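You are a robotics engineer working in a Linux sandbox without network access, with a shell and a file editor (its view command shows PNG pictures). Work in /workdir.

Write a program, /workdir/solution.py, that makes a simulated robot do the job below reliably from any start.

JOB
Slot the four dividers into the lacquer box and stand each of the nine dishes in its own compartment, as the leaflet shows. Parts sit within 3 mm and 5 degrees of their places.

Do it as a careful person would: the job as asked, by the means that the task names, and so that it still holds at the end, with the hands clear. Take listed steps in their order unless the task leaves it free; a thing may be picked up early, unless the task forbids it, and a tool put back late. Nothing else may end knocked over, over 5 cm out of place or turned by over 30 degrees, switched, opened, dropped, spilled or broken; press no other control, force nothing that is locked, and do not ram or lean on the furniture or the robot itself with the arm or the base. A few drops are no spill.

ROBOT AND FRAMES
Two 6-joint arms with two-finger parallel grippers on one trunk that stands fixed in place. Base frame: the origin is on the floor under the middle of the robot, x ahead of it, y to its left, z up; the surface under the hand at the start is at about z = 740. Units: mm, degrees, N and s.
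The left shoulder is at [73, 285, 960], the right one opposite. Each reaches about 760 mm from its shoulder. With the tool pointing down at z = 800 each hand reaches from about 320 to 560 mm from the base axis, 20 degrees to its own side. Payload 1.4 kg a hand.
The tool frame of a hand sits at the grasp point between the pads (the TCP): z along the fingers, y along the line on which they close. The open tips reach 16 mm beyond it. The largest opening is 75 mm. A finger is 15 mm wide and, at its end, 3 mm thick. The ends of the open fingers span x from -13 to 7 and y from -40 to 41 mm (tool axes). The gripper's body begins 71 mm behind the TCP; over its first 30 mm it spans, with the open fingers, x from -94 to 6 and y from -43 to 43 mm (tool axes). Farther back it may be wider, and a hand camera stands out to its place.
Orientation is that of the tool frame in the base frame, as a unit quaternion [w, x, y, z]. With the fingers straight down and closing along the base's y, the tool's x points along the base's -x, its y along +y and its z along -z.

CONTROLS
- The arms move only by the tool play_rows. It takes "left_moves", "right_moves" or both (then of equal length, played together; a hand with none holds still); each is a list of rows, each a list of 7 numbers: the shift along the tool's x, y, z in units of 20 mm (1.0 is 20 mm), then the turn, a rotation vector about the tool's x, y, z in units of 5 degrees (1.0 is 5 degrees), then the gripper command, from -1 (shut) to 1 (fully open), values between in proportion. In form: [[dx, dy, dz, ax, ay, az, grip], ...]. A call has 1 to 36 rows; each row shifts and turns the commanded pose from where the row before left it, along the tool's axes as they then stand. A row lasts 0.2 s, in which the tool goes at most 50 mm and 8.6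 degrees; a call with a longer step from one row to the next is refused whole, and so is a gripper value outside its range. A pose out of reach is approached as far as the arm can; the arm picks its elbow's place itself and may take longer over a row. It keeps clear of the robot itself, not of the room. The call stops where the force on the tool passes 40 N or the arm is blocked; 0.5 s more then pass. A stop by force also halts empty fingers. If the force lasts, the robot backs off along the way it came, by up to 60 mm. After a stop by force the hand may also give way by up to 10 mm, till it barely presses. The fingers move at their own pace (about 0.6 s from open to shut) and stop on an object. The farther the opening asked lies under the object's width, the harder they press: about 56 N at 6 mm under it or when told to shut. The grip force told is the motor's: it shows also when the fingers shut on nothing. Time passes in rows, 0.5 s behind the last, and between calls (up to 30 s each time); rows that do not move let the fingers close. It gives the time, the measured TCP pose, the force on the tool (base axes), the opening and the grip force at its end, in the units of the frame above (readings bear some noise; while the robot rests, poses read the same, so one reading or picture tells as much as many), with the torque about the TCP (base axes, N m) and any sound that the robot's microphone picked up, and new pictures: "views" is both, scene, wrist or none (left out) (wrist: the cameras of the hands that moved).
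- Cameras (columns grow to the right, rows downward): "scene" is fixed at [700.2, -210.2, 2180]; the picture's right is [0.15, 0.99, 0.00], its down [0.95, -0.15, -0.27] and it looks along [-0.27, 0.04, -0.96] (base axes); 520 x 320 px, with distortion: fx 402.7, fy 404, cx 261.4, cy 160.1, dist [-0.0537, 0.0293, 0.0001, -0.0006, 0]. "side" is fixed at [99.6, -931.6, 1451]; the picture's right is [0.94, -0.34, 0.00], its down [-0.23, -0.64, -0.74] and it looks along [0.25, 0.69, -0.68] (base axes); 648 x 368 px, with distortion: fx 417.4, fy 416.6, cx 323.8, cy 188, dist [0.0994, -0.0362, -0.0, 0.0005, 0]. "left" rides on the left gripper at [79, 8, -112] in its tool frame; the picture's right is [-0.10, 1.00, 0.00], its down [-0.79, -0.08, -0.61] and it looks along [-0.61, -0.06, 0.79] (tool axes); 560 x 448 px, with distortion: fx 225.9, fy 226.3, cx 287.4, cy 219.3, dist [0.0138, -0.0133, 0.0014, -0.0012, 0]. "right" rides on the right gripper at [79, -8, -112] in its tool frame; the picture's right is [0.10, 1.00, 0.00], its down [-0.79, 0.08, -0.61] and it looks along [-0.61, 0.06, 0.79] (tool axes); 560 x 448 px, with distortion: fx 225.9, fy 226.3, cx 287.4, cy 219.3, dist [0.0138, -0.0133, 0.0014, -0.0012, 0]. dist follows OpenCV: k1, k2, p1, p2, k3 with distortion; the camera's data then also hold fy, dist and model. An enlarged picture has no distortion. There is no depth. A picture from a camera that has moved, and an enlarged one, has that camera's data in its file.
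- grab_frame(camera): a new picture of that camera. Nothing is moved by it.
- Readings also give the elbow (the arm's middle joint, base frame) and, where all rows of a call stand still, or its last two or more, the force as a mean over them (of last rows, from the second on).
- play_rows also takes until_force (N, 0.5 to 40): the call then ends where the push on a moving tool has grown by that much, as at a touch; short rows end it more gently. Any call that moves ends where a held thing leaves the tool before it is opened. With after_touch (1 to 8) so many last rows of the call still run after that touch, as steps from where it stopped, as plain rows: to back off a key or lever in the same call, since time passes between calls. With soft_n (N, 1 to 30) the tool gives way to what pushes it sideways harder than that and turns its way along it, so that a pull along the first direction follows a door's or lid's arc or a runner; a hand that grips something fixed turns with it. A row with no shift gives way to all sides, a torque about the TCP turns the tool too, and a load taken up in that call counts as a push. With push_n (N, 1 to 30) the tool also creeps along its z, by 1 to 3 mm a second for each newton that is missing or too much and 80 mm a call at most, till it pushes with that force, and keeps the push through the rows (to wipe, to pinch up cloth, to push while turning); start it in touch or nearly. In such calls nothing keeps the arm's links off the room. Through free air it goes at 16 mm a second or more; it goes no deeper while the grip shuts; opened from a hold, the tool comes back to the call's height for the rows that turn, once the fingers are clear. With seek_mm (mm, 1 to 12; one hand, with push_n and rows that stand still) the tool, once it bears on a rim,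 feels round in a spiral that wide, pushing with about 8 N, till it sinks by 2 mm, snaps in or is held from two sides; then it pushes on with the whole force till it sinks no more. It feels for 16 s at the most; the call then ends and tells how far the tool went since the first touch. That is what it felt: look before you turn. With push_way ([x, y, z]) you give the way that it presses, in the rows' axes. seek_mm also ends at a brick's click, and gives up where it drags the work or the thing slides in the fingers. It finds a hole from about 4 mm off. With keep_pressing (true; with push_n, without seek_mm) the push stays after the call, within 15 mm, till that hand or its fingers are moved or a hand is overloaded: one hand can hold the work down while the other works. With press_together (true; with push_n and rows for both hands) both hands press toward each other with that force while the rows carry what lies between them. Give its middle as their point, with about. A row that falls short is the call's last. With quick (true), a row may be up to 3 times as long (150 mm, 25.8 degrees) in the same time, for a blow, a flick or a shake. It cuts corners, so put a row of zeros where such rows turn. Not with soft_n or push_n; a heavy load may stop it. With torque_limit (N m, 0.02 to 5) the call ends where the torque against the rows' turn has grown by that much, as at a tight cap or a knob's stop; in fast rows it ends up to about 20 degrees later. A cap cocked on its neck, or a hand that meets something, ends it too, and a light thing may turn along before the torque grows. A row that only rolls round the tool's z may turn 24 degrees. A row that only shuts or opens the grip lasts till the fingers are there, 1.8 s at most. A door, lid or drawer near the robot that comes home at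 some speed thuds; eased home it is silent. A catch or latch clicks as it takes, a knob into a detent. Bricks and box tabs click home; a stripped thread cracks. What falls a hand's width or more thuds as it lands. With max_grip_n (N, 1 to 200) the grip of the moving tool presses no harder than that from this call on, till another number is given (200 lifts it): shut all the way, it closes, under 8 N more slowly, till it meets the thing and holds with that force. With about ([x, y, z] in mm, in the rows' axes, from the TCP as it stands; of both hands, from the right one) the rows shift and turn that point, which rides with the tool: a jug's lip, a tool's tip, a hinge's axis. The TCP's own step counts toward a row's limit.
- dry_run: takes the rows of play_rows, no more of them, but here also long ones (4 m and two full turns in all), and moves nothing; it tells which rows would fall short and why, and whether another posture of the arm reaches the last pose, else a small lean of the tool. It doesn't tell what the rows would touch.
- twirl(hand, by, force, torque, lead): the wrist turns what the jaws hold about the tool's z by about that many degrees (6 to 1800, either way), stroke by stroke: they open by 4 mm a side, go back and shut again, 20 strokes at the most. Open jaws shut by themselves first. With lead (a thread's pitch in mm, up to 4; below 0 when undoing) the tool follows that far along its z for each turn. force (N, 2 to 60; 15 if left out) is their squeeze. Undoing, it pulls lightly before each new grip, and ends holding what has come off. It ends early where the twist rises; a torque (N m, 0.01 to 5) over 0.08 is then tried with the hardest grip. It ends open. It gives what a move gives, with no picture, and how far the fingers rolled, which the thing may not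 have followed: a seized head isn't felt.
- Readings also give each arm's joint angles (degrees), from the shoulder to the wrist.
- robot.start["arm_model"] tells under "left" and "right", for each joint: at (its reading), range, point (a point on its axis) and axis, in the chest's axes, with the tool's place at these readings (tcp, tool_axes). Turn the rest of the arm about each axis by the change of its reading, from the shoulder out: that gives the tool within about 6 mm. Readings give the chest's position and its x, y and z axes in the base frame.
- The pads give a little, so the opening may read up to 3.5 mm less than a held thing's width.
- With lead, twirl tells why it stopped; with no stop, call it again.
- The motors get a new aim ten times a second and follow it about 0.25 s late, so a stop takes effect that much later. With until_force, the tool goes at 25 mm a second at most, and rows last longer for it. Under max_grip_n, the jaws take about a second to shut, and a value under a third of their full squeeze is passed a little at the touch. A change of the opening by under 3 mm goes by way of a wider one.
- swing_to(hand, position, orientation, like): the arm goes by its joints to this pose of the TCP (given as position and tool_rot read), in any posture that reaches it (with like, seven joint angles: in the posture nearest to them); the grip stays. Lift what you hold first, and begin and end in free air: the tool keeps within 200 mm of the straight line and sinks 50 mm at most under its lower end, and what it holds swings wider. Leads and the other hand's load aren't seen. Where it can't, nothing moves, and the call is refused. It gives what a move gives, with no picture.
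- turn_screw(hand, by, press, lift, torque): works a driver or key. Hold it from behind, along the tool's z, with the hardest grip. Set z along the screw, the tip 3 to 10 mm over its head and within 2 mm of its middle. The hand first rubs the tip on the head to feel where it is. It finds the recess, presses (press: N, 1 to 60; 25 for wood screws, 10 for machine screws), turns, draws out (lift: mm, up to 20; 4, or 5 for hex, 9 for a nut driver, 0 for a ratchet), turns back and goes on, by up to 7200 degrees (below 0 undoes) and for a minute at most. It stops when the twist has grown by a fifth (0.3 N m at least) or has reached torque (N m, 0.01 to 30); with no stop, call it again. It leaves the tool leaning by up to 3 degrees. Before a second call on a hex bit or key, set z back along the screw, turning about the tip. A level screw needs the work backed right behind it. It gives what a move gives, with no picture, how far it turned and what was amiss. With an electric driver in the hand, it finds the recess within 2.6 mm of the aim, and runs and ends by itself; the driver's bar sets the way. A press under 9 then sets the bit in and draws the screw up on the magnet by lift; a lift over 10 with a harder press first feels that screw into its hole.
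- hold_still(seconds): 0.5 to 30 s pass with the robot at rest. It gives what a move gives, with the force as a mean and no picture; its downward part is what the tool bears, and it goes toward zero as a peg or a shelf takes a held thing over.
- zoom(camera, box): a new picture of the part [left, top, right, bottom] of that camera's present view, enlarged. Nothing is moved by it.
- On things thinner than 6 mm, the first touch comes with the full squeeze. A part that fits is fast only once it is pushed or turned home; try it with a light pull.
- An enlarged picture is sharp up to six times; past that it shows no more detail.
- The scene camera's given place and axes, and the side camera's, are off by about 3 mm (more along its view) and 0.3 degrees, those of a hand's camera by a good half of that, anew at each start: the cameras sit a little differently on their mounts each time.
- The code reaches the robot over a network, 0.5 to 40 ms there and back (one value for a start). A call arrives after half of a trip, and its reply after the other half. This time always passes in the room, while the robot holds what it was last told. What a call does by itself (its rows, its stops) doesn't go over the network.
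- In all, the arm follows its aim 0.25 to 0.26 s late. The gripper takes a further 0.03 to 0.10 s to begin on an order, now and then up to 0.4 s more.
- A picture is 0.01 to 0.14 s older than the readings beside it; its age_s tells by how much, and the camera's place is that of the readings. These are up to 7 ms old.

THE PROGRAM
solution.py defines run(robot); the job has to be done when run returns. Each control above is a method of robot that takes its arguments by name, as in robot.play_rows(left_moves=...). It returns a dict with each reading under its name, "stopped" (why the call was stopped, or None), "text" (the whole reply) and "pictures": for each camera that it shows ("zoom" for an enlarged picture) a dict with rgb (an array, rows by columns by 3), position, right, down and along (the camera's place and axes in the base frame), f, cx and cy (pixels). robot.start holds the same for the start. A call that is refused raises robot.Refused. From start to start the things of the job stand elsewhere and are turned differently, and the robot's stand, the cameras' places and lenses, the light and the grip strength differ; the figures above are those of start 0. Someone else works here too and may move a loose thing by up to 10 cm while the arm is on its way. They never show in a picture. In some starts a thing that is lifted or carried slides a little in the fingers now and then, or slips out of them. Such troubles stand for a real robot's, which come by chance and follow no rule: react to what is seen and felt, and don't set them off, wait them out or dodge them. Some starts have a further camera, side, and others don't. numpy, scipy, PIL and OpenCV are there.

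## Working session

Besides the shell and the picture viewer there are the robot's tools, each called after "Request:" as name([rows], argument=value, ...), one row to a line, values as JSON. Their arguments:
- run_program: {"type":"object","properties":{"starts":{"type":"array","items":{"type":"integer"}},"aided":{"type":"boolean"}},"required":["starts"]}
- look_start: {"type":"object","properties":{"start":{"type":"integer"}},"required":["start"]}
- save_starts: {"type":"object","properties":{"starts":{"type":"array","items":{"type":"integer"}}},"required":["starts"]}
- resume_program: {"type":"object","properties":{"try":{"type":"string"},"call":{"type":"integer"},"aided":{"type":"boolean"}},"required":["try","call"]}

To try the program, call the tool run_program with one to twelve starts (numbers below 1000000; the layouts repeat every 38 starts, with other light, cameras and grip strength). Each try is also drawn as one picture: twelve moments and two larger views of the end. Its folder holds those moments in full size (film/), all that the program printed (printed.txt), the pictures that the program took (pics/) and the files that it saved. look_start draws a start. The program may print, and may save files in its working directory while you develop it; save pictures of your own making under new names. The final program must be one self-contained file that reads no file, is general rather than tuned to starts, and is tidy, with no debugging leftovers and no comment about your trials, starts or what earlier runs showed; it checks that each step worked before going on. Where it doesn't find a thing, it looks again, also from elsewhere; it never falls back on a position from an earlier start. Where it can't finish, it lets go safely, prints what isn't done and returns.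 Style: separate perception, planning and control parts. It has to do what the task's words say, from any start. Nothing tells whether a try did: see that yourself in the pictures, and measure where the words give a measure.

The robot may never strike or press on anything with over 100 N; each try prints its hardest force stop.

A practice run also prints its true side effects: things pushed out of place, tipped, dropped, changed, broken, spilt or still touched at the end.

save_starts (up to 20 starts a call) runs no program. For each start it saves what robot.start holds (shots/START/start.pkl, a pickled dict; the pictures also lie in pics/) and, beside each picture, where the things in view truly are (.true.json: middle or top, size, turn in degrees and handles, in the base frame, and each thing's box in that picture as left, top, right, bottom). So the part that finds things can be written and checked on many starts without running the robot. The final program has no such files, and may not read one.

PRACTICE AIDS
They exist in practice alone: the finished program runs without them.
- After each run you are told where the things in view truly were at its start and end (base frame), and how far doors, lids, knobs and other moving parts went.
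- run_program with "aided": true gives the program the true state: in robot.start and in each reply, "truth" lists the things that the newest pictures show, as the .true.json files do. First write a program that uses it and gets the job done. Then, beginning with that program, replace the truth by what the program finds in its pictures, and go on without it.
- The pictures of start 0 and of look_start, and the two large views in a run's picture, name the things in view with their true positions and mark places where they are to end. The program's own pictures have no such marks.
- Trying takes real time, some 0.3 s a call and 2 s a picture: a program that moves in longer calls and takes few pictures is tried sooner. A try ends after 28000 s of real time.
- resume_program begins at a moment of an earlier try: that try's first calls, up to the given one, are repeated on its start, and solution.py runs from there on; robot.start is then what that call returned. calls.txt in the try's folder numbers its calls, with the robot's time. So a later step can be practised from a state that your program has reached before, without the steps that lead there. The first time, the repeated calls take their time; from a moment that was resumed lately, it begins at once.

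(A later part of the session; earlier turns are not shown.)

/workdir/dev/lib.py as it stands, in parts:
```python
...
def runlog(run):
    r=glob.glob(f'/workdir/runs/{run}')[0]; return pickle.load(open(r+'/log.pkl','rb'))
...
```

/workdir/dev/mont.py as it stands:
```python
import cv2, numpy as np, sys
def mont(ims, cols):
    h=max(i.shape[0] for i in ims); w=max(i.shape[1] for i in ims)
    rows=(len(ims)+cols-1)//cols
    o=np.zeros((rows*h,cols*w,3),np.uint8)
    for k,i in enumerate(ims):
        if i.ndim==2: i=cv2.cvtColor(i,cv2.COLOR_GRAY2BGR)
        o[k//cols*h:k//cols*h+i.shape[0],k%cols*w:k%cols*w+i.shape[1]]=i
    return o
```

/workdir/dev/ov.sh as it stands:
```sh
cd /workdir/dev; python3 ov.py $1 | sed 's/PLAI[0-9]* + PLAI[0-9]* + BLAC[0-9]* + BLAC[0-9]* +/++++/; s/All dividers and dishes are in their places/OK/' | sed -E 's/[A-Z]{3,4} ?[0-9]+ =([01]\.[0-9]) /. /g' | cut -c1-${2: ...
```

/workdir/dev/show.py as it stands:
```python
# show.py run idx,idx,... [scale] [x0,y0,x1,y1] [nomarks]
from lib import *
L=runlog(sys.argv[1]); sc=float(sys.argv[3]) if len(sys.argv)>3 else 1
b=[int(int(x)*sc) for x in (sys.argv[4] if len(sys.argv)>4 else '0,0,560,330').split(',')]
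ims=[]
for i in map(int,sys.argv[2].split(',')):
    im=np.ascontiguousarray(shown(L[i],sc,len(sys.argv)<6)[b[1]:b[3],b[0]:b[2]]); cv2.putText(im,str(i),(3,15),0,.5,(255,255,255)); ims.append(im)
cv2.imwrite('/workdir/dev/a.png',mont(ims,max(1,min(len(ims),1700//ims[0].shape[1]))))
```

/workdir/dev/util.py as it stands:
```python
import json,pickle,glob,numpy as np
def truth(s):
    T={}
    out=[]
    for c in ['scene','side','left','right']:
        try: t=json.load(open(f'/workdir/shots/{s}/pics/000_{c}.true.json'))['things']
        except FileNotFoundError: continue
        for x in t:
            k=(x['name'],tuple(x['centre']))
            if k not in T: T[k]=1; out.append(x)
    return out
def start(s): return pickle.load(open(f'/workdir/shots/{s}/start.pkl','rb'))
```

Request:
run_program(starts=[162,163,165,166,167,168,169,170,171,172,186,196])

```text
start 162: the program ran to its end; ended at 690 s after 387 calls; force stops 0; side effects: none; picture: runs/050_start162/film.png
truly, at the start (base frame, mm): lacquer box middle [457.0, -40.0, 755.0], turned -93.0 degrees; plain divider middle [518.0, 261.0, 755.0], turned -1.0 degrees; black divider middle [518.0, 311.0, 755.0], turned -1.0 degrees; plain divider middle [516.0, 161.0, 755.0], turned -1.0 degrees; black divider middle [517.0, 211.0, 755.0], turned -1.0 degrees; black bean dish middle [522.0, -500.0, 760.0], turned -112.0 degrees; egg roll dish middle [634.0, -138.0, 760.0], turned -161.0 degrees; kelp roll dish middle [754.0, -332.0, 760.0], turned 54.0 degrees; fish cake dish middle [689.0, -459.0, 762.0], turned -127.0 degrees; prawn dish middle [436.0, -541.0, 760.0], turned 147.0 degrees; chestnut dish middle [608.0, -321.0, 764.0], turned 95.0 degrees; lotus root dish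 middle [381.0, -294.0, 764.0], turned 25.0 degrees; salmon roe dish middle [464.0, -233.0, 764.0], turned -111.0 degrees; carrot dish middle [478.0, -324.0, 764.0], turned 77.0 degrees; divider tray middle [517.0, 236.0, 746.0], turned -91.0 degrees; serving tray middle [508.0, -320.0, 746.0], turned -90.0 degrees
truly, at the end (base frame, mm): lacquer box middle [457.0, -40.0, 755.0], turned -93.0 degrees; plain divider middle [497.0, -42.0, 758.0], turned -93.0 degrees; black divider middle [459.0, -1.0, 758.0], turned -3.0 degrees; plain divider middle [418.0, -38.0, 758.0], turned -93.0 degrees; black divider middle [455.0, -80.0, 758.0], turned -3.0 degrees; black bean dish middle [541.0, 35.0, 767.0], turned -43.0 degrees; egg roll dish middle [538.0, -44.0, 767.0], turned -141.0 degrees; kelp roll dish middle [534.0, -123.0, 767.0], turned 73.0 degrees; fish cake dish middle [462.0, 40.0, 767.0], turned -78.0 degrees; prawn dish middle [457.0, -39.0, 767.0], turned -131.0 degrees; chestnut dish middle [454.0, -119.0, 767.0], turned 134.0 degrees; lotus root dish middle [383.0, 42.0, 767.0], turned 65.0 degrees; salmon roe dish middle [379.0, -36.0, 767.0], turned -71.0 degrees; carrot dish middle [375.0, -115.0, 767.0], turned 127.0 degrees

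start 163: the program ran to its end; ended at 641 s after 355 calls; force stops 0; side effects: none; picture: runs/050_start163/film.png
truly, at the start (base frame, mm): lacquer box middle [376.0, -29.0, 755.0], turned -90.0 degrees; plain divider middle [415.0, 260.0, 755.0], turned 0.0 degrees; black divider middle [415.0, 310.0, 755.0], turned 0.0 degrees; plain divider middle [415.0, 160.0, 755.0], turned 0.0 degrees; black divider middle [415.0, 210.0, 755.0], turned 0.0 degrees; black bean dish middle [544.0, -415.0, 764.0], turned 134.0 degrees; egg roll dish middle [479.0, -238.0, 764.0], turned -11.0 degrees; kelp roll dish middle [508.0, -532.0, 760.0], turned 2.0 degrees; fish cake dish middle [622.0, -304.0, 760.0], turned -152.0 degrees; prawn dish middle [427.0, -414.0, 764.0], turned 139.0 degrees; chestnut dish middle [315.0, -228.0, 764.0], turned -134.0 degrees; lotus root dish middle [304.0, -422.0, 764.0], turned -102.0 degrees; salmon roe dish middle [550.0, -13.0, 760.0], turned -155.0 degrees; carrot dish middle [415.0, -325.0, 764.0], turned -154.0 degrees; serving tray middle [415.0, -325.0, 746.0], turned -90.0 degrees; divider tray middle [415.0, 235.0, 746.0], turned -90.0 degrees
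truly, at the end (base frame, mm): lacquer box middle [376.0, -29.0, 755.0], turned -90.0 degrees; plain divider middle [415.0, -29.0, 758.0], turned -90.0 degrees; black divider middle [375.0, 11.0, 758.0], turned 0.0 degrees; plain divider middle [336.0, -29.0, 758.0], turned -90.0 degrees; black divider middle [375.0, -69.0, 758.0], turned 0.0 degrees; black bean dish middle [455.0, 50.0, 767.0], turned -158.0 degrees; egg roll dish middle [455.0, -30.0, 767.0], turned 28.0 degrees; kelp roll dish middle [456.0, -108.0, 767.0], turned 81.0 degrees; fish cake dish middle [375.0, 49.0, 767.0], turned -143.0 degrees; prawn dish middle [376.0, -29.0, 767.0], turned -151.0 degrees; chestnut dish middle [376.0, -109.0, 767.0], turned -94.0 degrees; lotus root dish middle [298.0, 49.0, 767.0], turned -14.0 degrees; salmon roe dish middle [296.0, -30.0, 767.0], turned -136.0 degrees; carrot dish middle [297.0, -108.0, 767.0], turned -95.0 degrees; divider tray middle [415.0, 235.0, 746.0], turned -90.0 degrees

start 165: the program ran to its end; ended at 749 s after 419 calls; force stops 0; side effects: none; picture: runs/050_start165/film.png
truly, at the start (base frame, mm): lacquer box middle [363.0, -40.0, 755.0], turned -90.0 degrees; plain divider middle [420.0, 269.0, 755.0], turned -1.0 degrees; black divider middle [421.0, 319.0, 755.0], turned -1.0 degrees; plain divider middle [419.0, 169.0, 755.0], turned -1.0 degrees; black divider middle [420.0, 219.0, 755.0], turned -1.0 degrees; black bean dish middle [415.0, -407.0, 764.0], turned -90.0 degrees; egg roll dish middle [544.0, -148.0, 760.0], turned -71.0 degrees; kelp roll dish middle [291.0, -342.0, 764.0], turned 15.0 degrees; fish cake dish middle [515.0, -255.0, 764.0], turned -156.0 degrees; prawn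 dish middle [285.0, -238.0, 764.0], turned -32.0 degrees; chestnut dish middle [497.0, -517.0, 760.0], turned 3.0 degrees; lotus root dish middle [326.0, -422.0, 764.0], turned 67.0 degrees; salmon roe dish middle [408.0, -328.0, 764.0], turned 127.0 degrees; carrot dish middle [540.0, -405.0, 764.0], turned -168.0 degrees; serving tray middle [415.0, -325.0, 746.0], turned -90.0 degrees; divider tray middle [420.0, 244.0, 746.0], turned -91.0 degrees
truly, at the end (base frame, mm): lacquer box middle [363.0, -40.0, 755.0], turned -90.0 degrees; plain divider middle [402.0, -40.0, 758.0], turned -90.0 degrees; black divider middle [363.0, -79.0, 758.0], turned 0.0 degrees; plain divider middle [323.0, -40.0, 758.0], turned -90.0 degrees; black divider middle [362.0, 0.0, 758.0], turned 0.0 degrees; black bean dish middle [441.0, 39.0, 767.0], turned -9.0 degrees; egg roll dish middle [442.0, -39.0, 767.0], turned -42.0 degrees; kelp roll dish middle [443.0, -119.0, 767.0], turned 95.0 degrees; fish cake dish middle [362.0, 39.0, 767.0], turned -105.0 degrees; prawn dish middle [363.0, -41.0, 767.0], turned -22.0 degrees; chestnut dish middle [363.0, -119.0, 767.0], turned 82.0 degrees; lotus root dish middle [284.0, 39.0, 767.0], turned 138.0 degrees; salmon roe dish middle [285.0, -41.0, 767.0], turned 177.0 degrees; carrot dish middle [284.0, -120.0, 767.0], turned 129.0 degrees; divider tray middle [420.0, 244.0, 746.0], turned -91.0 degrees

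start 166: the program ran to its end; ended at 679 s after 364 calls; force stops 0; side effects: none; picture: runs/050_start166/film.png
truly, at the start (base frame, mm): lacquer box middle [423.0, 49.0, 755.0], turned -91.0 degrees; plain divider middle [465.0, 360.0, 755.0], turned 0.0 degrees; black divider middle [465.0, 410.0, 755.0], turned 0.0 degrees; plain divider middle [465.0, 260.0, 755.0], turned 0.0 degrees; black divider middle [465.0, 310.0, 755.0], turned 0.0 degrees; black bean dish middle [422.0, -404.0, 760.0], turned -100.0 degrees; egg roll dish middle [596.0, 31.0, 760.0], turned -4.0 degrees; kelp roll dish middle [627.0, -408.0, 760.0], turned -147.0 degrees; fish cake dish middle [509.0, -317.0, 764.0], turned -165.0 degrees; prawn dish middle [565.0, -230.0, 764.0], turned 104.0 degrees; chestnut dish middle [280.0, -192.0, 762.0], turned -38.0 degrees; lotus root dish middle [260.0, -294.0, 760.0], turned 178.0 degrees; salmon roe dish middle [465.0, -143.0, 764.0], turned 169.0 degrees; carrot dish middle [424.0, -238.0, 764.0], turned -58.0 degrees; divider tray middle [465.0, 335.0, 746.0], turned -90.0 degrees; serving tray middle [465.0, -225.0, 746.0], turned -90.0 degrees
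truly, at the end (base frame, mm): lacquer box middle [423.0, 50.0, 755.0], turned -91.0 degrees; plain divider middle [462.0, 49.0, 758.0], turned -91.0 degrees; black divider middle [423.0, 89.0, 758.0], turned -1.0 degrees; plain divider middle [383.0, 50.0, 758.0], turned -91.0 degrees; black divider middle [422.0, 10.0, 758.0], turned -1.0 degrees; black bean dish middle [504.0, 127.0, 767.0], turned -41.0 degrees; egg roll dish middle [503.0, 48.0, 767.0], turned -13.0 degrees; kelp roll dish middle [502.0, -32.0, 767.0], turned -97.0 degrees; fish cake dish middle [425.0, 128.0, 767.0], turned -115.0 degrees; prawn dish middle [423.0, 49.0, 767.0], turned 143.0 degrees; chestnut dish middle [422.0, -30.0, 767.0], turned -37.0 degrees; lotus root dish middle [345.0, 130.0, 767.0], turned -53.0 degrees; salmon roe dish middle [344.0, 50.0, 767.0], turned -172.0 degrees; carrot dish middle [343.0, -29.0, 767.0], turned -18.0 degrees; divider tray middle [465.0, 334.0, 746.0], turned -90.0 degrees

start 167: the program ran to its end; ended at 1138 s after 707 calls; force stops 0; side effects: none; picture: runs/050_start167/film.png
truly, at the start (base frame, mm): lacquer box middle [346.0, -47.0, 755.0], turned 87.0 degrees; plain divider middle [358.0, 270.0, 755.0], turned -5.0 degrees; black divider middle [362.0, 320.0, 755.0], turned -5.0 degrees; plain divider middle [350.0, 171.0, 755.0], turned -5.0 degrees; black divider middle [354.0, 221.0, 755.0], turned -5.0 degrees; black bean dish middle [365.0, -407.0, 764.0], turned -90.0 degrees; egg roll dish middle [545.0, -468.0, 760.0], turned 86.0 degrees; kelp roll dish middle [372.0, -322.0, 764.0], turned -101.0 degrees; fish cake dish middle [368.0, -498.0, 760.0], turned -156.0 degrees; prawn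 dish middle [269.0, -229.0, 764.0], turned 110.0 degrees; chestnut dish middle [177.0, -268.0, 760.0], turned 84.0 degrees; lotus root dish middle [228.0, -489.0, 760.0], turned -57.0 degrees; salmon roe dish middle [497.0, -268.0, 765.0], turned 59.0 degrees; carrot dish middle [467.0, -349.0, 764.0], turned -111.0 degrees; divider tray middle [356.0, 245.0, 746.0], turned -95.0 degrees; serving tray middle [365.0, -325.0, 746.0], turned -90.0 degrees
truly, at the end (base frame, mm): lacquer box middle [346.0, -47.0, 755.0], turned 87.0 degrees; plain divider middle [386.0, -48.0, 758.0], turned -93.0 degrees; black divider middle [361.0, 290.0, 746.0], turned -5.0 degrees; plain divider middle [307.0, -44.0, 758.0], turned -93.0 degrees; black divider middle [345.0, -86.0, 758.0], turned -3.0 degrees; black bean dish middle [365.0, -407.0, 764.0], turned -90.0 degrees; egg roll dish middle [545.0, -468.0, 760.0], turned 86.0 degrees; kelp roll dish middle [372.0, -322.0, 764.0], turned -101.0 degrees; fish cake dish middle [368.0, -498.0, 760.0], turned -156.0 degrees; prawn dish middle [269.0, -229.0, 764.0], turned 110.0 degrees; chestnut dish middle [177.0, -268.0, 760.0], turned 84.0 degrees; lotus root dish middle [228.0, -489.0, 760.0], turned -57.0 degrees; salmon roe dish middle [497.0, -268.0, 765.0], turned 59.0 degrees; carrot dish middle [467.0, -349.0, 764.0], turned -111.0 degrees; divider tray middle [356.0, 246.0, 746.0], turned -95.0 degrees

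start 168: the program ran to its end; ended at 737 s after 400 calls; force stops 0; side effects: none; picture: runs/050_start168/film.png
truly, at the start (base frame, mm): lacquer box middle [371.0, -46.0, 755.0], turned -92.0 degrees; plain divider middle [396.0, 265.0, 755.0], turned 7.0 degrees; black divider middle [391.0, 314.0, 755.0], turned 7.0 degrees; plain divider middle [408.0, 165.0, 755.0], turned 7.0 degrees; black divider middle [402.0, 215.0, 755.0], turned 7.0 degrees; black bean dish middle [587.0, -501.0, 760.0], turned 106.0 degrees; egg roll dish middle [515.0, -243.0, 764.0], turned -53.0 degrees; kelp roll dish middle [314.0, -354.0, 764.0], turned -74.0 degrees; fish cake dish middle [388.0, -526.0, 760.0], turned -65.0 degrees; prawn dish middle [230.0, -308.0, 762.0], turned 4.0 degrees; chestnut dish middle [339.0, -236.0, 764.0], turned 106.0 degrees; lotus root dish middle [404.0, -416.0, 764.0], turned 166.0 degrees; salmon roe dish middle [489.0, -406.0, 764.0], turned -6.0 degrees; carrot dish middle [434.0, -268.0, 764.0], turned 95.0 degrees; serving tray middle [415.0, -325.0, 746.0], turned -90.0 degrees; divider tray middle [399.0, 240.0, 746.0], turned -83.0 degrees
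truly, at the end (base frame, mm): lacquer box middle [371.0, -46.0, 755.0], turned -92.0 degrees; plain divider middle [410.0, -47.0, 758.0], turned -92.0 degrees; black divider middle [369.0, -85.0, 758.0], turned -2.0 degrees; plain divider middle [331.0, -44.0, 758.0], turned -92.0 degrees; black divider middle [372.0, -6.0, 758.0], turned -2.0 degrees; black bean dish middle [453.0, 31.0, 767.0], turned 164.0 degrees; egg roll dish middle [450.0, -49.0, 767.0], turned -24.0 degrees; kelp roll dish middle [447.0, -127.0, 767.0], turned -35.0 degrees; fish cake dish middle [375.0, 33.0, 767.0], turned 5.0 degrees; prawn dish middle [373.0, -45.0, 767.0], turned 73.0 degrees; chestnut dish middle [367.0, -125.0, 767.0], turned 126.0 degrees; lotus root dish middle [295.0, 36.0, 767.0], turned -143.0 degrees; salmon roe dish middle [292.0, -43.0, 767.0], turned 45.0 degrees; carrot dish middle [288.0, -122.0, 767.0], turned 125.0 degrees; divider tray middle [399.0, 240.0, 746.0], turned -83.0 degrees

start 169: the program ran to its end; ended at 815 s after 468 calls; force stops 0; side effects: none; picture: runs/050_start169/film.png
truly, at the start (base frame, mm): lacquer box middle [461.0, 47.0, 755.0], turned -87.0 degrees; plain divider middle [511.0, 368.0, 755.0], turned -8.0 degrees; black divider middle [518.0, 417.0, 755.0], turned -8.0 degrees; plain divider middle [498.0, 269.0, 755.0], turned -8.0 degrees; black divider middle [505.0, 318.0, 755.0], turned -8.0 degrees; black bean dish middle [491.0, -275.0, 764.0], turned 148.0 degrees; egg roll dish middle [649.0, 0.0, 760.0], turned 107.0 degrees; kelp roll dish middle [609.0, -406.0, 760.0], turned -163.0 degrees; fish cake dish middle [700.0, -252.0, 762.0], turned -42.0 degrees; prawn dish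 middle [330.0, -302.0, 762.0], turned 96.0 degrees; chestnut dish middle [598.0, -300.0, 764.0], turned 28.0 degrees; lotus root dish middle [403.0, -193.0, 764.0], turned 116.0 degrees; salmon roe dish middle [615.0, -193.0, 764.0], turned 93.0 degrees; carrot dish middle [474.0, -139.0, 764.0], turned 64.0 degrees; divider tray middle [508.0, 343.0, 746.0], turned -98.0 degrees; serving tray middle [515.0, -225.0, 746.0], turned -90.0 degrees
truly, at the end (base frame, mm): lacquer box middle [461.0, 47.0, 755.0], turned -87.0 degrees; plain divider middle [421.0, 45.0, 758.0], turned -87.0 degrees; black divider middle [459.0, 86.0, 758.0], turned 3.0 degrees; plain divider middle [500.0, 49.0, 758.0], turned -87.0 degrees; black divider middle [462.0, 8.0, 758.0], turned 3.0 degrees; black bean dish middle [536.0, 130.0, 767.0], turned -153.0 degrees; egg roll dish middle [540.0, 52.0, 767.0], turned 116.0 degrees; kelp roll dish middle [544.0, -28.0, 767.0], turned -102.0 degrees; fish cake dish middle [456.0, 125.0, 767.0], turned 8.0 degrees; prawn dish middle [461.0, 47.0, 767.0], turned -134.0 degrees; chestnut dish middle [464.0, -32.0, 767.0], turned 137.0 degrees; lotus root dish middle [378.0, 122.0, 767.0], turned 156.0 degrees; salmon roe dish middle [382.0, 44.0, 767.0], turned 132.0 degrees; carrot dish middle [386.0, -37.0, 767.0], turned 106.0 degrees; divider tray middle [508.0, 343.0, 746.0], turned -98.0 degrees

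start 170: the program ran to its end; ended at 809 s after 432 calls; force stops 0; side effects: none; picture: runs/050_start170/film.png
truly, at the start (base frame, mm): lacquer box middle [360.0, -39.0, 755.0], turned -88.0 degrees; plain divider middle [415.0, 260.0, 755.0], turned 0.0 degrees; black divider middle [415.0, 310.0, 755.0], turned 0.0 degrees; plain divider middle [415.0, 160.0, 755.0], turned 0.0 degrees; black divider middle [415.0, 210.0, 755.0], turned 0.0 degrees; black bean dish middle [440.0, -520.0, 760.0], turned -49.0 degrees; egg roll dish middle [723.0, -335.0, 760.0], turned 7.0 degrees; kelp roll dish middle [315.0, -325.0, 764.0], turned -16.0 degrees; fish cake dish middle [443.0, -412.0, 764.0], turned 121.0 degrees; prawn dish middle [230.0, -246.0, 762.0], turned -7.0 degrees; chestnut dish middle [515.0, -325.0, 764.0], turned 95.0 degrees; lotus root dish middle [325.0, -517.0, 760.0], turned 2.0 degrees; salmon roe dish middle [326.0, -231.0, 764.0], turned -37.0 degrees; carrot dish middle [423.0, -285.0, 764.0], turned -174.0 degrees; serving tray middle [415.0, -325.0, 746.0], turned -90.0 degrees; divider tray middle [415.0, 235.0, 746.0], turned -90.0 degrees
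truly, at the end (base frame, mm): lacquer box middle [360.0, -39.0, 755.0], turned -88.0 degrees; plain divider middle [399.0, -38.0, 758.0], turned -88.0 degrees; black divider middle [358.0, 0.0, 758.0], turned 2.0 degrees; plain divider middle [320.0, -40.0, 758.0], turned -88.0 degrees; black divider middle [360.0, -79.0, 758.0], turned 2.0 degrees; black bean dish middle [436.0, 44.0, 767.0], turned 30.0 degrees; egg roll dish middle [438.0, -37.0, 767.0], turned 58.0 degrees; kelp roll dish middle [441.0, -117.0, 767.0], turned 44.0 degrees; fish cake dish middle [357.0, 38.0, 767.0], turned -168.0 degrees; prawn dish middle [361.0, -38.0, 767.0], turned -86.0 degrees; chestnut dish middle [362.0, -119.0, 767.0], turned 155.0 degrees; lotus root dish middle [279.0, 36.0, 767.0], turned 92.0 degrees; salmon roe dish middle [281.0, -41.0, 767.0], turned 2.0 degrees; carrot dish middle [283.0, -121.0, 767.0], turned -123.0 degrees; divider tray middle [415.0, 235.0, 746.0], turned -90.0 degrees

start 171: the program ran to its end; ended at 822 s after 473 calls; force stops 0; side effects: none; picture: runs/050_start171/film.png
truly, at the start (base frame, mm): lacquer box middle [399.0, -31.0, 755.0], turned -90.0 degrees; plain divider middle [465.0, 260.0, 755.0], turned 0.0 degrees; black divider middle [465.0, 310.0, 755.0], turned 0.0 degrees; plain divider middle [465.0, 160.0, 755.0], turned 0.0 degrees; black divider middle [465.0, 210.0, 755.0], turned 0.0 degrees; black bean dish middle [465.0, -407.0, 764.0], turned -90.0 degrees; egg roll dish middle [589.0, -323.0, 764.0], turned 94.0 degrees; kelp roll dish middle [343.0, -357.0, 764.0], turned 43.0 degrees; fish cake dish middle [565.0, -407.0, 764.0], turned 21.0 degrees; prawn dish middle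 [325.0, -526.0, 760.0], turned -26.0 degrees; chestnut dish middle [380.0, -275.0, 764.0], turned 0.0 degrees; lotus root dish middle [537.0, -562.0, 760.0], turned 19.0 degrees; salmon roe dish middle [508.0, -231.0, 764.0], turned 155.0 degrees; carrot dish middle [587.0, -16.0, 760.0], turned -74.0 degrees; serving tray middle [465.0, -325.0, 746.0], turned -90.0 degrees; divider tray middle [465.0, 235.0, 746.0], turned -90.0 degrees
truly, at the end (base frame, mm): lacquer box middle [380.0, -64.0, 755.0], turned -97.0 degrees; plain divider middle [341.0, -59.0, 758.0], turned -97.0 degrees; black divider middle [375.0, -103.0, 758.0], turned -7.0 degrees; plain divider middle [419.0, -69.0, 758.0], turned -97.0 degrees; black divider middle [385.0, -25.0, 758.0], turned -7.0 degrees; black bean dish middle [469.0, 5.0, 767.0], turned -19.0 degrees; egg roll dish middle [459.0, -74.0, 767.0], turned 143.0 degrees; kelp roll dish middle [449.0, -151.0, 767.0], turned 76.0 degrees; fish cake dish middle [390.0, 14.0, 767.0], turned 49.0 degrees; prawn dish middle [380.0, -64.0, 767.0], turned 74.0 degrees; chestnut dish middle [370.0, -143.0, 767.0], turned 61.0 degrees; lotus root dish middle [311.0, 23.0, 767.0], turned 86.0 degrees; salmon roe dish middle [303.0, -55.0, 767.0], turned -148.0 degrees; carrot dish middle [293.0, -133.0, 767.0], turned -94.0 degrees

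start 172: the program ran to its end; ended at 1790 s after 1009 calls; force stops 0; side effects: none; picture: runs/050_start172/film.png
truly, at the start (base frame, mm): lacquer box middle [361.0, -103.0, 755.0], turned -90.0 degrees; plain divider middle [406.0, 219.0, 755.0], turned -4.0 degrees; black divider middle [409.0, 269.0, 755.0], turned -4.0 degrees; plain divider middle [399.0, 119.0, 755.0], turned -4.0 degrees; black divider middle [402.0, 169.0, 755.0], turned -4.0 degrees; black bean dish middle [403.0, -603.0, 760.0], turned 156.0 degrees; egg roll dish middle [537.0, -89.0, 760.0], turned -14.0 degrees; kelp roll dish middle [286.0, -404.0, 764.0], turned -85.0 degrees; fish cake dish middle [496.0, -400.0, 764.0], turned -157.0 degrees; prawn dish middle [490.0, -288.0, 764.0], turned -110.0 degrees; chestnut dish middle [685.0, -374.0, 760.0], turned -132.0 degrees; lotus root dish middle [533.0, -564.0, 760.0], turned -115.0 degrees; salmon roe dish middle [338.0, -302.0, 764.0], turned 94.0 degrees; carrot dish middle [415.0, -375.0, 764.0], turned -154.0 degrees; divider tray middle [404.0, 194.0, 746.0], turned -94.0 degrees; serving tray middle [415.0, -375.0, 746.0], turned -90.0 degrees
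truly, at the end (base frame, mm): lacquer box middle [252.0, -294.0, 755.0], turned -81.0 degrees; plain divider middle [393.0, 193.0, 763.0], turned -3.0 degrees; black divider middle [454.0, 49.0, 755.0], turned -53.0 degrees; plain divider middle [291.0, -288.0, 758.0], turned -81.0 degrees; black divider middle [359.0, 12.0, 752.0], turned -27.0 degrees; black bean dish middle [403.0, -672.0, 760.0], turned 158.0 degrees; egg roll dish middle [548.0, -111.0, 760.0], turned 17.0 degrees; kelp roll dish middle [242.0, -574.0, 764.0], turned -76.0 degrees; fish cake dish middle [449.0, -537.0, 764.0], turned -148.0 degrees; prawn dish middle [425.0, -427.0, 764.0], turned -101.0 degrees; chestnut dish middle [685.0, -374.0, 760.0], turned -132.0 degrees; lotus root dish middle [529.0, -652.0, 760.0], turned -95.0 degrees; salmon roe dish middle [278.0, -465.0, 764.0], turned 103.0 degrees; carrot dish middle [365.0, -525.0, 764.0], turned -145.0 degrees; serving tray middle [365.0, -527.0, 746.0], turned -81.0 degrees

start 186: the program ran to its end; ended at 2532 s after 1112 calls; force stops 0; side effects: none; picture: runs/050_start186/film.png
truly, at the start (base frame, mm): lacquer box middle [506.0, -43.0, 755.0], turned 97.0 degrees; plain divider middle [515.0, 260.0, 755.0], turned 0.0 degrees; black divider middle [515.0, 310.0, 755.0], turned 0.0 degrees; plain divider middle [515.0, 160.0, 755.0], turned 0.0 degrees; black divider middle [515.0, 210.0, 755.0], turned 0.0 degrees; black bean dish middle [501.0, -520.0, 760.0], turned 141.0 degrees; egg roll dish middle [615.0, -296.0, 764.0], turned -40.0 degrees; kelp roll dish middle [520.0, -376.0, 764.0], turned 115.0 degrees; fish cake dish middle [753.0, -517.0, 760.0], turned -84.0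 degrees; prawn dish middle [330.0, -236.0, 762.0], turned -156.0 degrees; chestnut dish middle [716.0, -403.0, 760.0], turned 166.0 degrees; lotus root dish middle [362.0, -489.0, 760.0], turned 17.0 degrees; salmon roe dish middle [515.0, -243.0, 764.0], turned 169.0 degrees; carrot dish middle [330.0, -367.0, 762.0], turned 117.0 degrees; serving tray middle [515.0, -325.0, 746.0], turned -90.0 degrees; divider tray middle [515.0, 235.0, 746.0], turned -90.0 degrees
truly, at the end (base frame, mm): lacquer box middle [506.0, -42.0, 755.0], turned 97.0 degrees; plain divider middle [545.0, -38.0, 758.0], turned -83.0 degrees; black divider middle [511.0, -82.0, 758.0], turned 7.0 degrees; plain divider middle [467.0, -47.0, 758.0], turned -83.0 degrees; black divider middle [502.0, -3.0, 758.0], turned 7.0 degrees; black bean dish middle [575.0, 46.0, 767.0], turned -154.0 degrees; egg roll dish middle [585.0, -32.0, 767.0], turned -9.0 degrees; kelp roll dish middle [595.0, -112.0, 767.0], turned 164.0 degrees; fish cake dish middle [497.0, 36.0, 767.0], turned -28.0 degrees; prawn dish middle [506.0, -42.0, 767.0], turned -84.0 degrees; chestnut dish middle [516.0, -122.0, 767.0], turned -134.0 degrees; lotus root dish middle [419.0, 25.0, 767.0], turned 97.0 degrees; salmon roe dish middle [428.0, -52.0, 767.0], turned -141.0 degrees; carrot dish middle [438.0, -130.0, 767.0], turned -169.0 degrees

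start 196: the program ran to its end; ended at 2291 s after 1077 calls; force stops 0; side effects: none; picture: runs/050_start196/film.png
truly, at the start (base frame, mm): lacquer box middle [415.0, -40.0, 755.0], turned -94.0 degrees; plain divider middle [465.0, 268.0, 755.0], turned 2.0 degrees; black divider middle [463.0, 318.0, 755.0], turned 2.0 degrees; plain divider middle [469.0, 168.0, 755.0], turned 2.0 degrees; black divider middle [467.0, 218.0, 755.0], turned 2.0 degrees; black bean dish middle [370.0, -228.0, 764.0], turned -57.0 degrees; egg roll dish middle [522.0, -230.0, 764.0], turned 175.0 degrees; kelp roll dish middle [466.0, -554.0, 760.0], turned -168.0 degrees; fish cake dish middle [390.0, -520.0, 760.0], turned -80.0 degrees; prawn dish middle [562.0, -348.0, 764.0], turned 174.0 degrees; chestnut dish middle [448.0, -333.0, 764.0], turned -20.0 degrees; lotus root dish middle [661.0, -533.0, 760.0], turned 26.0 degrees; salmon roe dish middle [366.0, -332.0, 764.0], turned 49.0 degrees; carrot dish middle [779.0, -320.0, 760.0], turned -56.0 degrees; serving tray middle [465.0, -325.0, 746.0], turned -90.0 degrees; divider tray middle [466.0, 243.0, 746.0], turned -88.0 degrees
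truly, at the end (base frame, mm): lacquer box middle [415.0, -40.0, 755.0], turned -94.0 degrees; plain divider middle [454.0, -43.0, 758.0], turned -94.0 degrees; black divider middle [412.0, -79.0, 758.0], turned -5.0 degrees; plain divider middle [375.0, -37.0, 758.0], turned -95.0 degrees; black divider middle [418.0, -1.0, 758.0], turned -4.0 degrees; black bean dish middle [500.0, 33.0, 767.0], turned -166.0 degrees; egg roll dish middle [493.0, -46.0, 767.0], turned -156.0 degrees; kelp roll dish middle [488.0, -125.0, 767.0], turned -96.0 degrees; fish cake dish middle [421.0, 37.0, 767.0], turned -11.0 degrees; prawn dish middle [415.0, -39.0, 767.0], turned -136.0 degrees; chestnut dish middle [410.0, -118.0, 767.0], turned 20.0 degrees; lotus root dish middle [343.0, 46.0, 767.0], turned 86.0 degrees; salmon roe dish middle [337.0, -34.0, 767.0], turned 94.0 degrees; carrot dish middle [779.0, -320.0, 760.0], turned -56.0 degrees; divider tray middle [466.0, 244.0, 746.0], turned -88.0 degrees
truly, parts that move: gift box front wall turns from 90 (shut) to 0 (open) degrees: 0 at the start, 0 to 0 on the way, 0 at the end
```

```bash
cd /workdir; bash dev/ov.sh 050 1500 2>&1 | grep -v -E '16[2356]|168|170'
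```

```text
050_start167 PLAI63 + PLAI95 + BLAC124 <c134 left row 10 SLIP [297. 330. 824.] 0.0> BLAC147 + BLAC196 <c201 nosee black divider> BLAC233 <c238 nosee black divider> BLAC270 <c275 nosee black divider> BLAC307 <c314 nosee black divider> BLAC346 <c353 nosee black divider> BLAC385 <c392 nosee black divider> BLAC424 <c431 nosee black divider> BLAC463 <c470 nosee black divider> BLAC502 <c509 nosee black divider> BLAC541 <c548 nosee black divider> BLAC580 <c587 nosee black divider> BLAC619 <c626 nosee black divider> BLAC658 <c665 nosee black divider> BLAC697 <c704 nosee black divider> Not in place: black divider, black bean dish, egg roll dish, kelp roll dish, fish cake dish, prawn dish, chestnut dish, lotus root dish, salmon roe di
050_start169 ++++ BLAC193 =2.5 . . . . . CHES326 <c333 right row 10 SLIP [ 592. -300. 832.] 16.7> CHES358 <c360 nosee chestnut dish> . . . . OK.
050_start171 PLAI63 + PLAI90 <c106 nosee box> + BLAC137 + BLAC167 + . . KELP252 <c259 right row 13 SLIP [ 338. -356. 828.] 20.7> . FISH317 <c326 right row 9 SLIP [ 565. -296. 829.] 20.4> . . . . . . OK.
050_start172 PLAI66 + PLAI98 <c111 nosee plain divider in fingers> <c134 plain divider does not go into its slot> <c184 plain divider is nowhere to be seen> <c234 plain divider is nowhere to be seen> <c284 plain divider is nowhere to be seen> <c334 plain divider is nowhere to be seen> <c384 plain divider is nowhere to be seen> <c434 plain divider is nowhere to be seen> <c482 plain divider is nowhere to be seen> <c530 plain divider is nowhere to be seen> <c578 plain divider is nowhere to be seen> <c626 plain divider is nowhere to be seen> <c674 plain divider is nowhere to be seen> <c720 plain divider is nowhere to be seen> <c766 plain divider is nowhere to be seen> <c812 plain divider is nowhere to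 be seen> <c858 plain divider is nowhere to be seen> <c904 plain divider is nowhere to be seen> <c948 plain divider is nowhere to be seen> <c993 plain divider is nowhere to be seen> Not in place: plain divider, black divider, black divider, black bean dish, egg roll dish, kelp roll dish, fish cake dish, prawn dish, chestnut dish, 
050_start186 ++++ - + FISH277 FISH279 <c302 fingers do not get far enough round fish cake dish> FISH328 FISH330 =450.5 BLAC350 =3.4 . EGG394 =2.9 . . FISH465 <c467 nosee fish cake dish> FISH546 <c549 nosee fish cake dish> FISH629 <c636 fingers missed fish cake dish> . CHES731 CHES733 =281.7 . . . FISH808 <c814 fingers missed fish cake dish> . FISH884 <c890 fingers missed fish cake dish> FISH972 <c981 fingers missed fish cake dish> FISH1031 <c1038 fingers missed fish cake dish> . OK.
050_start196 ++++ BLAC190 =6.0 BLAC211 =2.1 BLAC232 <c239 left row 11 SLIP [495. 32. 832.] 19.6> BLAC278 =2.1 BLAC304 =2.0 . EGG345 =2.8 . . . . . . . <c496 no dish is to be seen within reach> CARR532 <c538 fingers missed carrot dish> CARR573 <c575 nosee carrot dish> CARR610 <c617 fingers missed carrot dish> CARR654 <c664 fingers missed carrot dish> CARR699 <c701 nosee carrot dish> CARR736 <c738 nosee carrot dish> CARR773 <c779 fingers missed carrot dish> CARR822 <c824 nosee carrot dish> CARR858 <c864 fingers missed carrot dish> CARR929 <c939 fingers missed carrot dish> CARR974 <c981 fingers missed carrot dish> CARR1018 <c1020 nosee carrot dish> CARR1055 <c1061 fingers missed carrot dish> Not in place: carrot dish
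```

View /workdir/runs/050_start172/film.png

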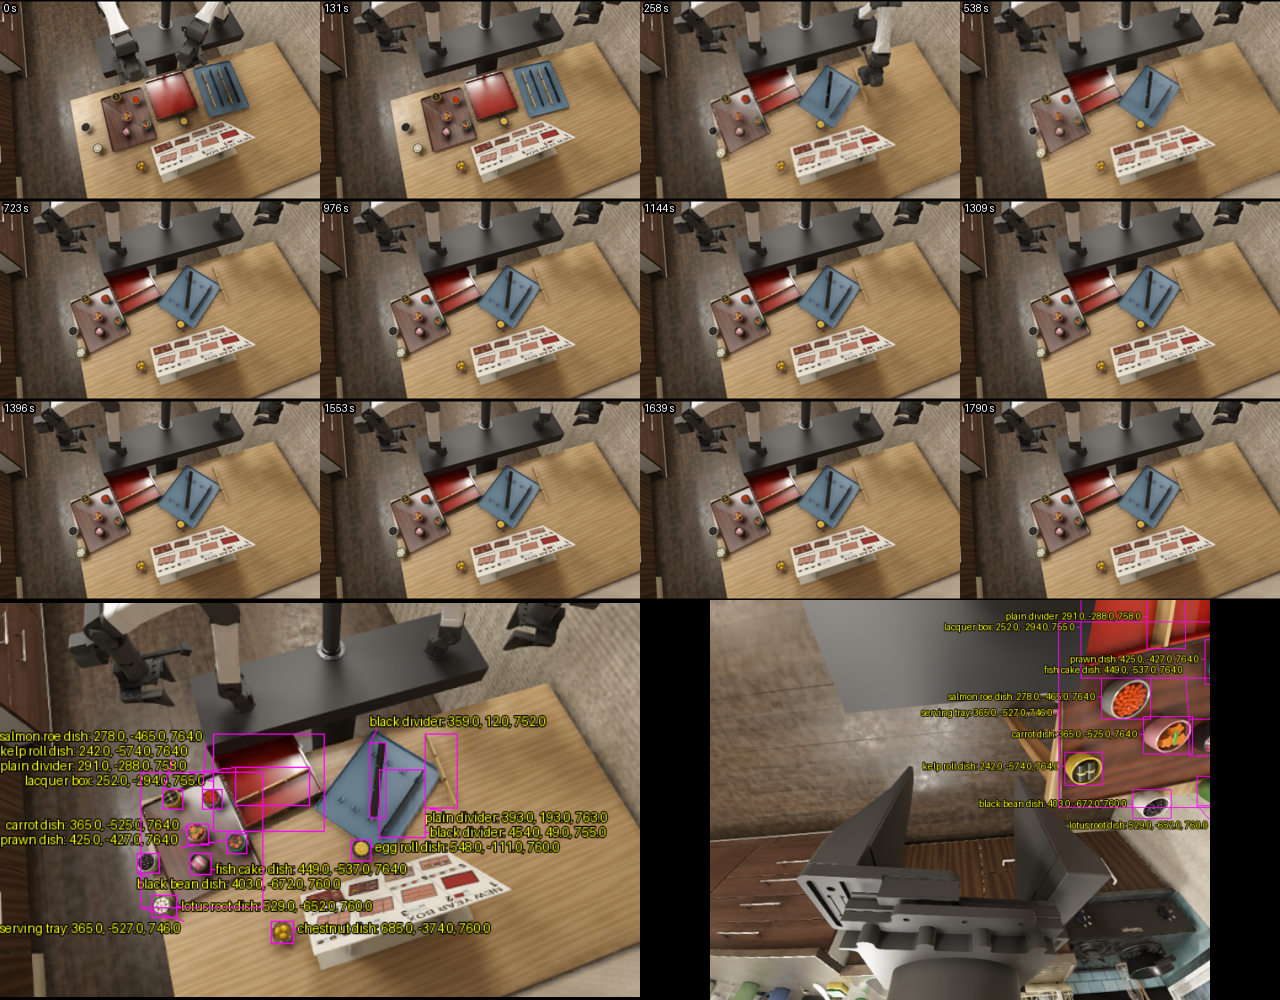

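```bash
cd /workdir; sed -n '/FETCH_BAR plain c98/,/TROUBLE c134/p' runs/050_start172/printed.txt | cut -c1-200; sed -n 104,112p runs/050_start172/calls.txt | cut -c1-260
```

```text
FETCH_BAR plain c98
 PLAN spin 0 left lean -5 cost 0.1 firm 1 yaw 0 at [-55.   0.  17.] via None
   #29 c100 bar 0.93/259 [-0.66  0.95 -2.64  0.02  0.06 -0.33]
   #30 c102 bar 1.00/244 [-1.07  0.43  0.    0.   -0.    0.35]
      step [-0.01  4.19  3.   -7.   -0.01  0.21] miss [-0.29 -0.31 -0.16 -0.02  0.26  0.01] F [-1.  0.  0.]
      step [-0.11  3.4   1.07 -4.3   0.19  0.  ] miss [-1.   -0.23 -0.81  0.19  0.39 -0.12] F [ 0.  0. -2.]
   #31 c105 bar 0.99/175 [ 0.19 -1.53 -0.   -0.   -0.   -0.19]
   grip 0 -> 4.3
      step [ 0.09 -2.23 -0.04  1.99 -0.05 -0.07] miss [-0.34  0.43 -0.55 -0.1  -0.27  0.03] F [-2.  1. -0.]
      step [-0.12 -5.68 -3.56  9.13 -0.05  0.08] miss [-0.11  0.28 -0.97 -0.06  0.1   0.02] F [ 1. -0. -1.]
DELIVER_BAR plain c108
   #33 c111 bar 0.08/112 [ 0.02 -0.27  0.01  0.06  0.28  0.05]
   #33 c111 bar 0.05/115 [-2.07  0.12  0.06  0.08  0.04 -0.01]
   #33 c111 bar 0.06/120 [-5.11  0.44 -0.15  0.   -1.14  0.01]
   #33 c111 bar 0.07/104 [-0.1   1.    0.14 -0.05  0.66 -0.03]
TROUBLE c111 the hand's camera does not show the plain divider in the fingers [337. -21. 845.] 13.9
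Setback: the hand's camera does not show the plain divider in the fingers
SURVEY #34 c125 box [ 244.92 -293.06] 9.1 bars 1 + 1 dishes 9 placed 0 leaflet True
DELIVER_BAR plain c125
PUT_ASIDE
      step [-0.12  5.01  3.   -7.3  -0.01 -0.08] miss [-3.86 -2.08  9.49 -0.2   0.8  -0.24] F [-0.  0.  6.]
      step [ 0.11  0.1  -0.17  0.11 -0.09  0.08] miss [-3.38 -1.77  9.49 -0.27  0.86 -0.05] F [1. 1. 5.]
      step [-0.15  0.13 -0.19  0.21  0.03  0.  ] miss [-3.53 -2.58  9.42 -0.21  0.98 -0.2 ] F [ 0. -0.  6.]
      step [ 0.15  0.12 -0.2   0.17  0.05  0.02] miss [-3.03 -1.55  9.42 -0.14  1.06 -0.03] F [ 0. -1.  6.]
      step [ 0.03  0.26 -0.33  0.3  -0.07 -0.12] miss [-2.94 -1.62  9.   -0.17  1.3  -0.11] F [-0.  0.  6.]
      step [ 0.08  0.01  0.61 -0.79 -0.02 -0.09] miss [-3.79 -1.01 16.78 -0.24  1.15 -0.12] F [-2.  0.  9.]
   grip 14.0 -> 13.7
      step [ 0.06 -5.77 -2.97  7.52  0.57  0.29] miss [-1.6  -0.63 -0.1  -0.03 -0.15 -0.1 ] F [-1. -0.  1.]
TROUBLE c134 the plain divider does not go into its slot [343. 199. 824.] 13.7
104 206.8 s play_rows
105 206.8 s grab_frame
106 208.0 s play_rows
107 210.1 s play_rows
108 212.8 s play_rows
109 217.8 s play_rows
110 217.8 s grab_frame
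111 217.8 s zoom
112 221.2 s play_rows
```

```bash
cd /workdir/dev; python3 show.py 050_start172 31,32 1.3 0,0,560,448 nomarks; grep -a -h "grip 0 ->" ../runs/0{46,47,49,50}*/printed.txt | awk '$4<10{print $4}' | sort -n | uniq -c | tr '\n' ' '
```

```text
      1 3.8       6 4.0      37 4.1      58 4.2      27 4.3       5 4.4       3 4.5 
```

View /workdir/dev/a.png

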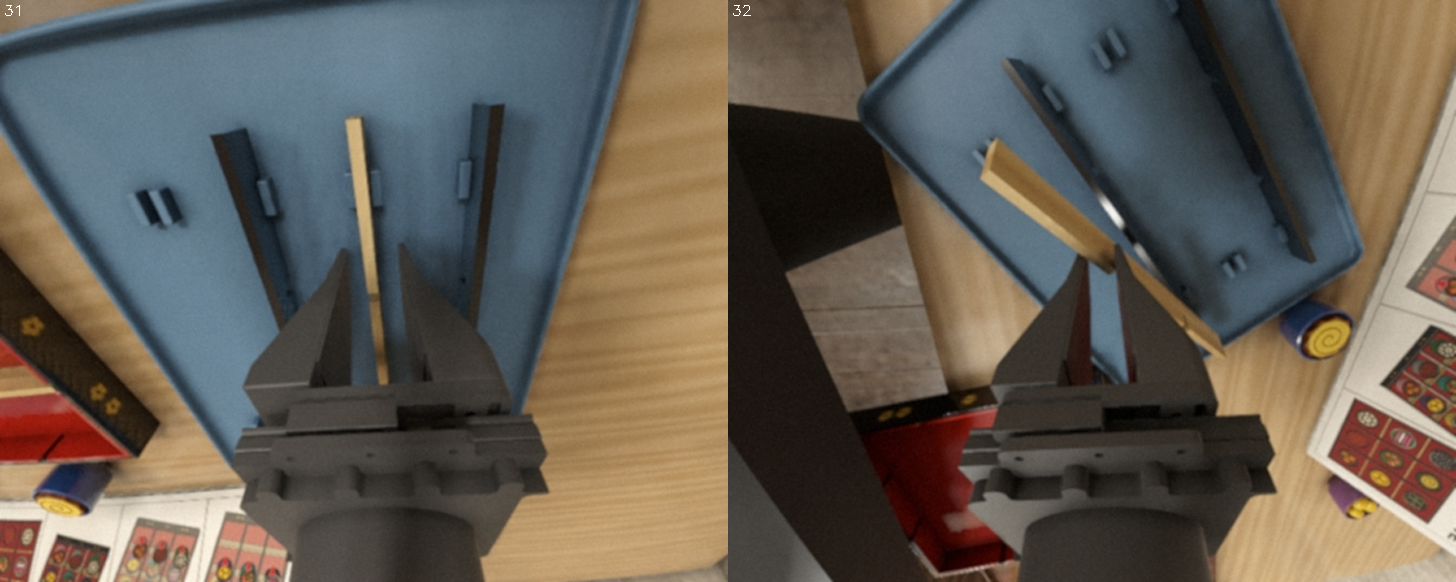

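```bash
cd /workdir; sed -n '/FETCH_BAR black c124/,/FETCH_BAR black c233/p' runs/050_start167/printed.txt | grep -v -E '^      step' | cut -c1-170 | head -50; cd dev; python3 - <<'EOF'
from lib import *
L=runlog('050_start167'); print([(i,e['call'],e['wrist']) for i,e in enumerate(L) if 125<e['call']<205])
EOF
```

```text
FETCH_BAR black c124
 PLAN spin 0 left lean -5 cost 1.6 firm 1 yaw 0 at [-69.   0.  17.] via None
 PLAN spin 0 left lean -5 cost 1.6 firm 1 yaw 0 at [-69.   0.  17.] via None
   #40 c126 bar 0.93/207 [-4.05 -0.48 -3.21 -0.01  0.19 -0.53]
   #41 c128 bar 0.97/145 [-1.6  -1.46 -0.   -0.   -0.    0.46]
   #42 c131 bar 0.98/103 [ 0.46 -0.77 -0.    0.    0.   -0.28]
   grip 0 -> 4.3
   !! 134 {} stopped in row 10 (left hand): the held thing left the tool; the commanded pose is now the measured one
TROUBLE c134 the left arm was stopped: stopped in row 10 (left hand): the held thing left the tool; the commanded [297. 330. 824.] 0.0
Setback: the left arm was stopped: stopped in row 10 (left hand): the held thing left the tool; the commanded pose is now the measured one
SURVEY #43 c147 box [353.06 -43.4 ] -2.9 bars 1 + 2 dishes 8 placed 0 leaflet True
FETCH_BAR black c147
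 PLAN spin 0 left lean -5 cost 1.6 firm 1 yaw 0 at [-69.   0.  17.] via None
   #44 c149 bar 0.93/193 [-1.57  0.03 -2.57  0.    0.05 -0.55]
   #45 c151 bar 0.98/145 [-2.24 -0.98 -0.   -0.    0.    0.09]
   #46 c154 bar 0.97/97 [-0.55 -1.1  -0.    0.    0.    0.04]
   grip 0 -> 4.1
DELIVER_BAR black c157
   #48 c160 bar 0.79/42 [-0.5   0.08  0.08  0.01  2.22  0.01]
   #48 c160 bar 0.90/41 [-3.62  0.13  0.95 -0.01  2.5  -0.01]
   #48 c160 bar 0.68/63 [-0.23  0.18  1.41  0.17 -6.32  0.07]
   #48 c160 bar 0.90/41 [-3.21  0.16  1.5  -0.02  6.61  0.09]
   #47 c159 box 1.00/394 [ 0.83  0.15 -1.11  0.01  0.05  0.39]
   #49 c162 box 0.97/386 [-0.2  -0.26  0.5   0.04 -0.06 -0.06]
   #50 c166 box 0.97/372 [-0.39  0.08 -0.07  0.05 -0.03 -0.03]
   #51 c169 box 0.94/334 [ 0.07  0.17 -0.39  0.03  0.02  0.  ]
   #52 c172 box 0.94/301 [ 0.03  0.29  0.24 -0.07  0.01 -0.04]
 INSERTED True
   grip 14.0 -> 14.1
INSPECT_BAR black c174
   #53 c176 box 0.88/473 [-0.66 -0.07  0.12 -0.2   0.43  0.19]
   #53 c176 bar 0.70/208 [-0.06  0.12 -0.09  0.27 -0.06 -0.1 ]
   #53 c176 bar 0.73/208 [-2.52  3.33 -6.56 -1.11 -3.95 -1.25]
   #53 c176 bar 0.79/190 [ 1.53  2.89 -7.47 -0.28  2.95  1.43]
   #53 c176 bar 0.76/190 [ -1.78   6.93 -10.86  -2.65  -0.69   0.2 ]
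SEARCH_BAR black c176
   #56 c192 bar 0.33/209 [ -0.2  -13.54  -0.    -0.     0.    -0.44]
   #56 c192 bar 0.33/141 [-0.01  0.71 -0.    0.   -0.    0.23]
   #56 c192 bar 0.29/259 [ 7.6   2.86  0.    0.    0.   -0.53]
   #56 c192 bar 0.34/183 [ 3.95  0.7   0.    0.   -0.    0.1 ]
   #58 c196 bar 0.53/275 [-2.81 -3.23 -0.    0.    0.   -0.93]
   #58 c196 bar 0.83/201 [-2.39 -6.66 -0.    0.    0.   -0.75]
   #58 c196 bar 0.36/272 [-0.07 -3.41 -0.    0.    0.   -0.68]
   #58 c196 bar 0.58/201 [-4.09 -6.75 -0.    0.    0.   -0.51]
   #58 c196 bar 0.39/265 [ 3.39 -0.33 -0.    0.    0.   -1.57]
   #58 c196 bar 0.44/191 [-0.21 -3.36 -0.    0.    0.   -1.86]
   #58 c196 bar 0.39/265 [ 0.91 -0.43 -0.    0.    0.   -1.57]
   #58 c196 bar 0.47/189 [-0.2  -3.34 -0.    0.    0.   -2.04]
   #58 c196 bar 0.14/306 [ 0.05 -5.03 -0.    0.   -0.    0.37]
   #58 c196 bar 0.18/226 [11.31 -4.91  0.    0.    0.   -1.04]
[(40, 126, True), (41, 128, True), (42, 131, True), (43, 147, False), (44, 149, True), (45, 151, True), (46, 154, True), (47, 159, True), (48, 160, True), (49, 162, True), (50, 166, True), (51, 169, True), (52, 172, True), (53, 176, True), (54, 187, False), (55, 190, True), (56, 192, True), (57, 194, True), (58, 196, True), (59, 201, True)]
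```

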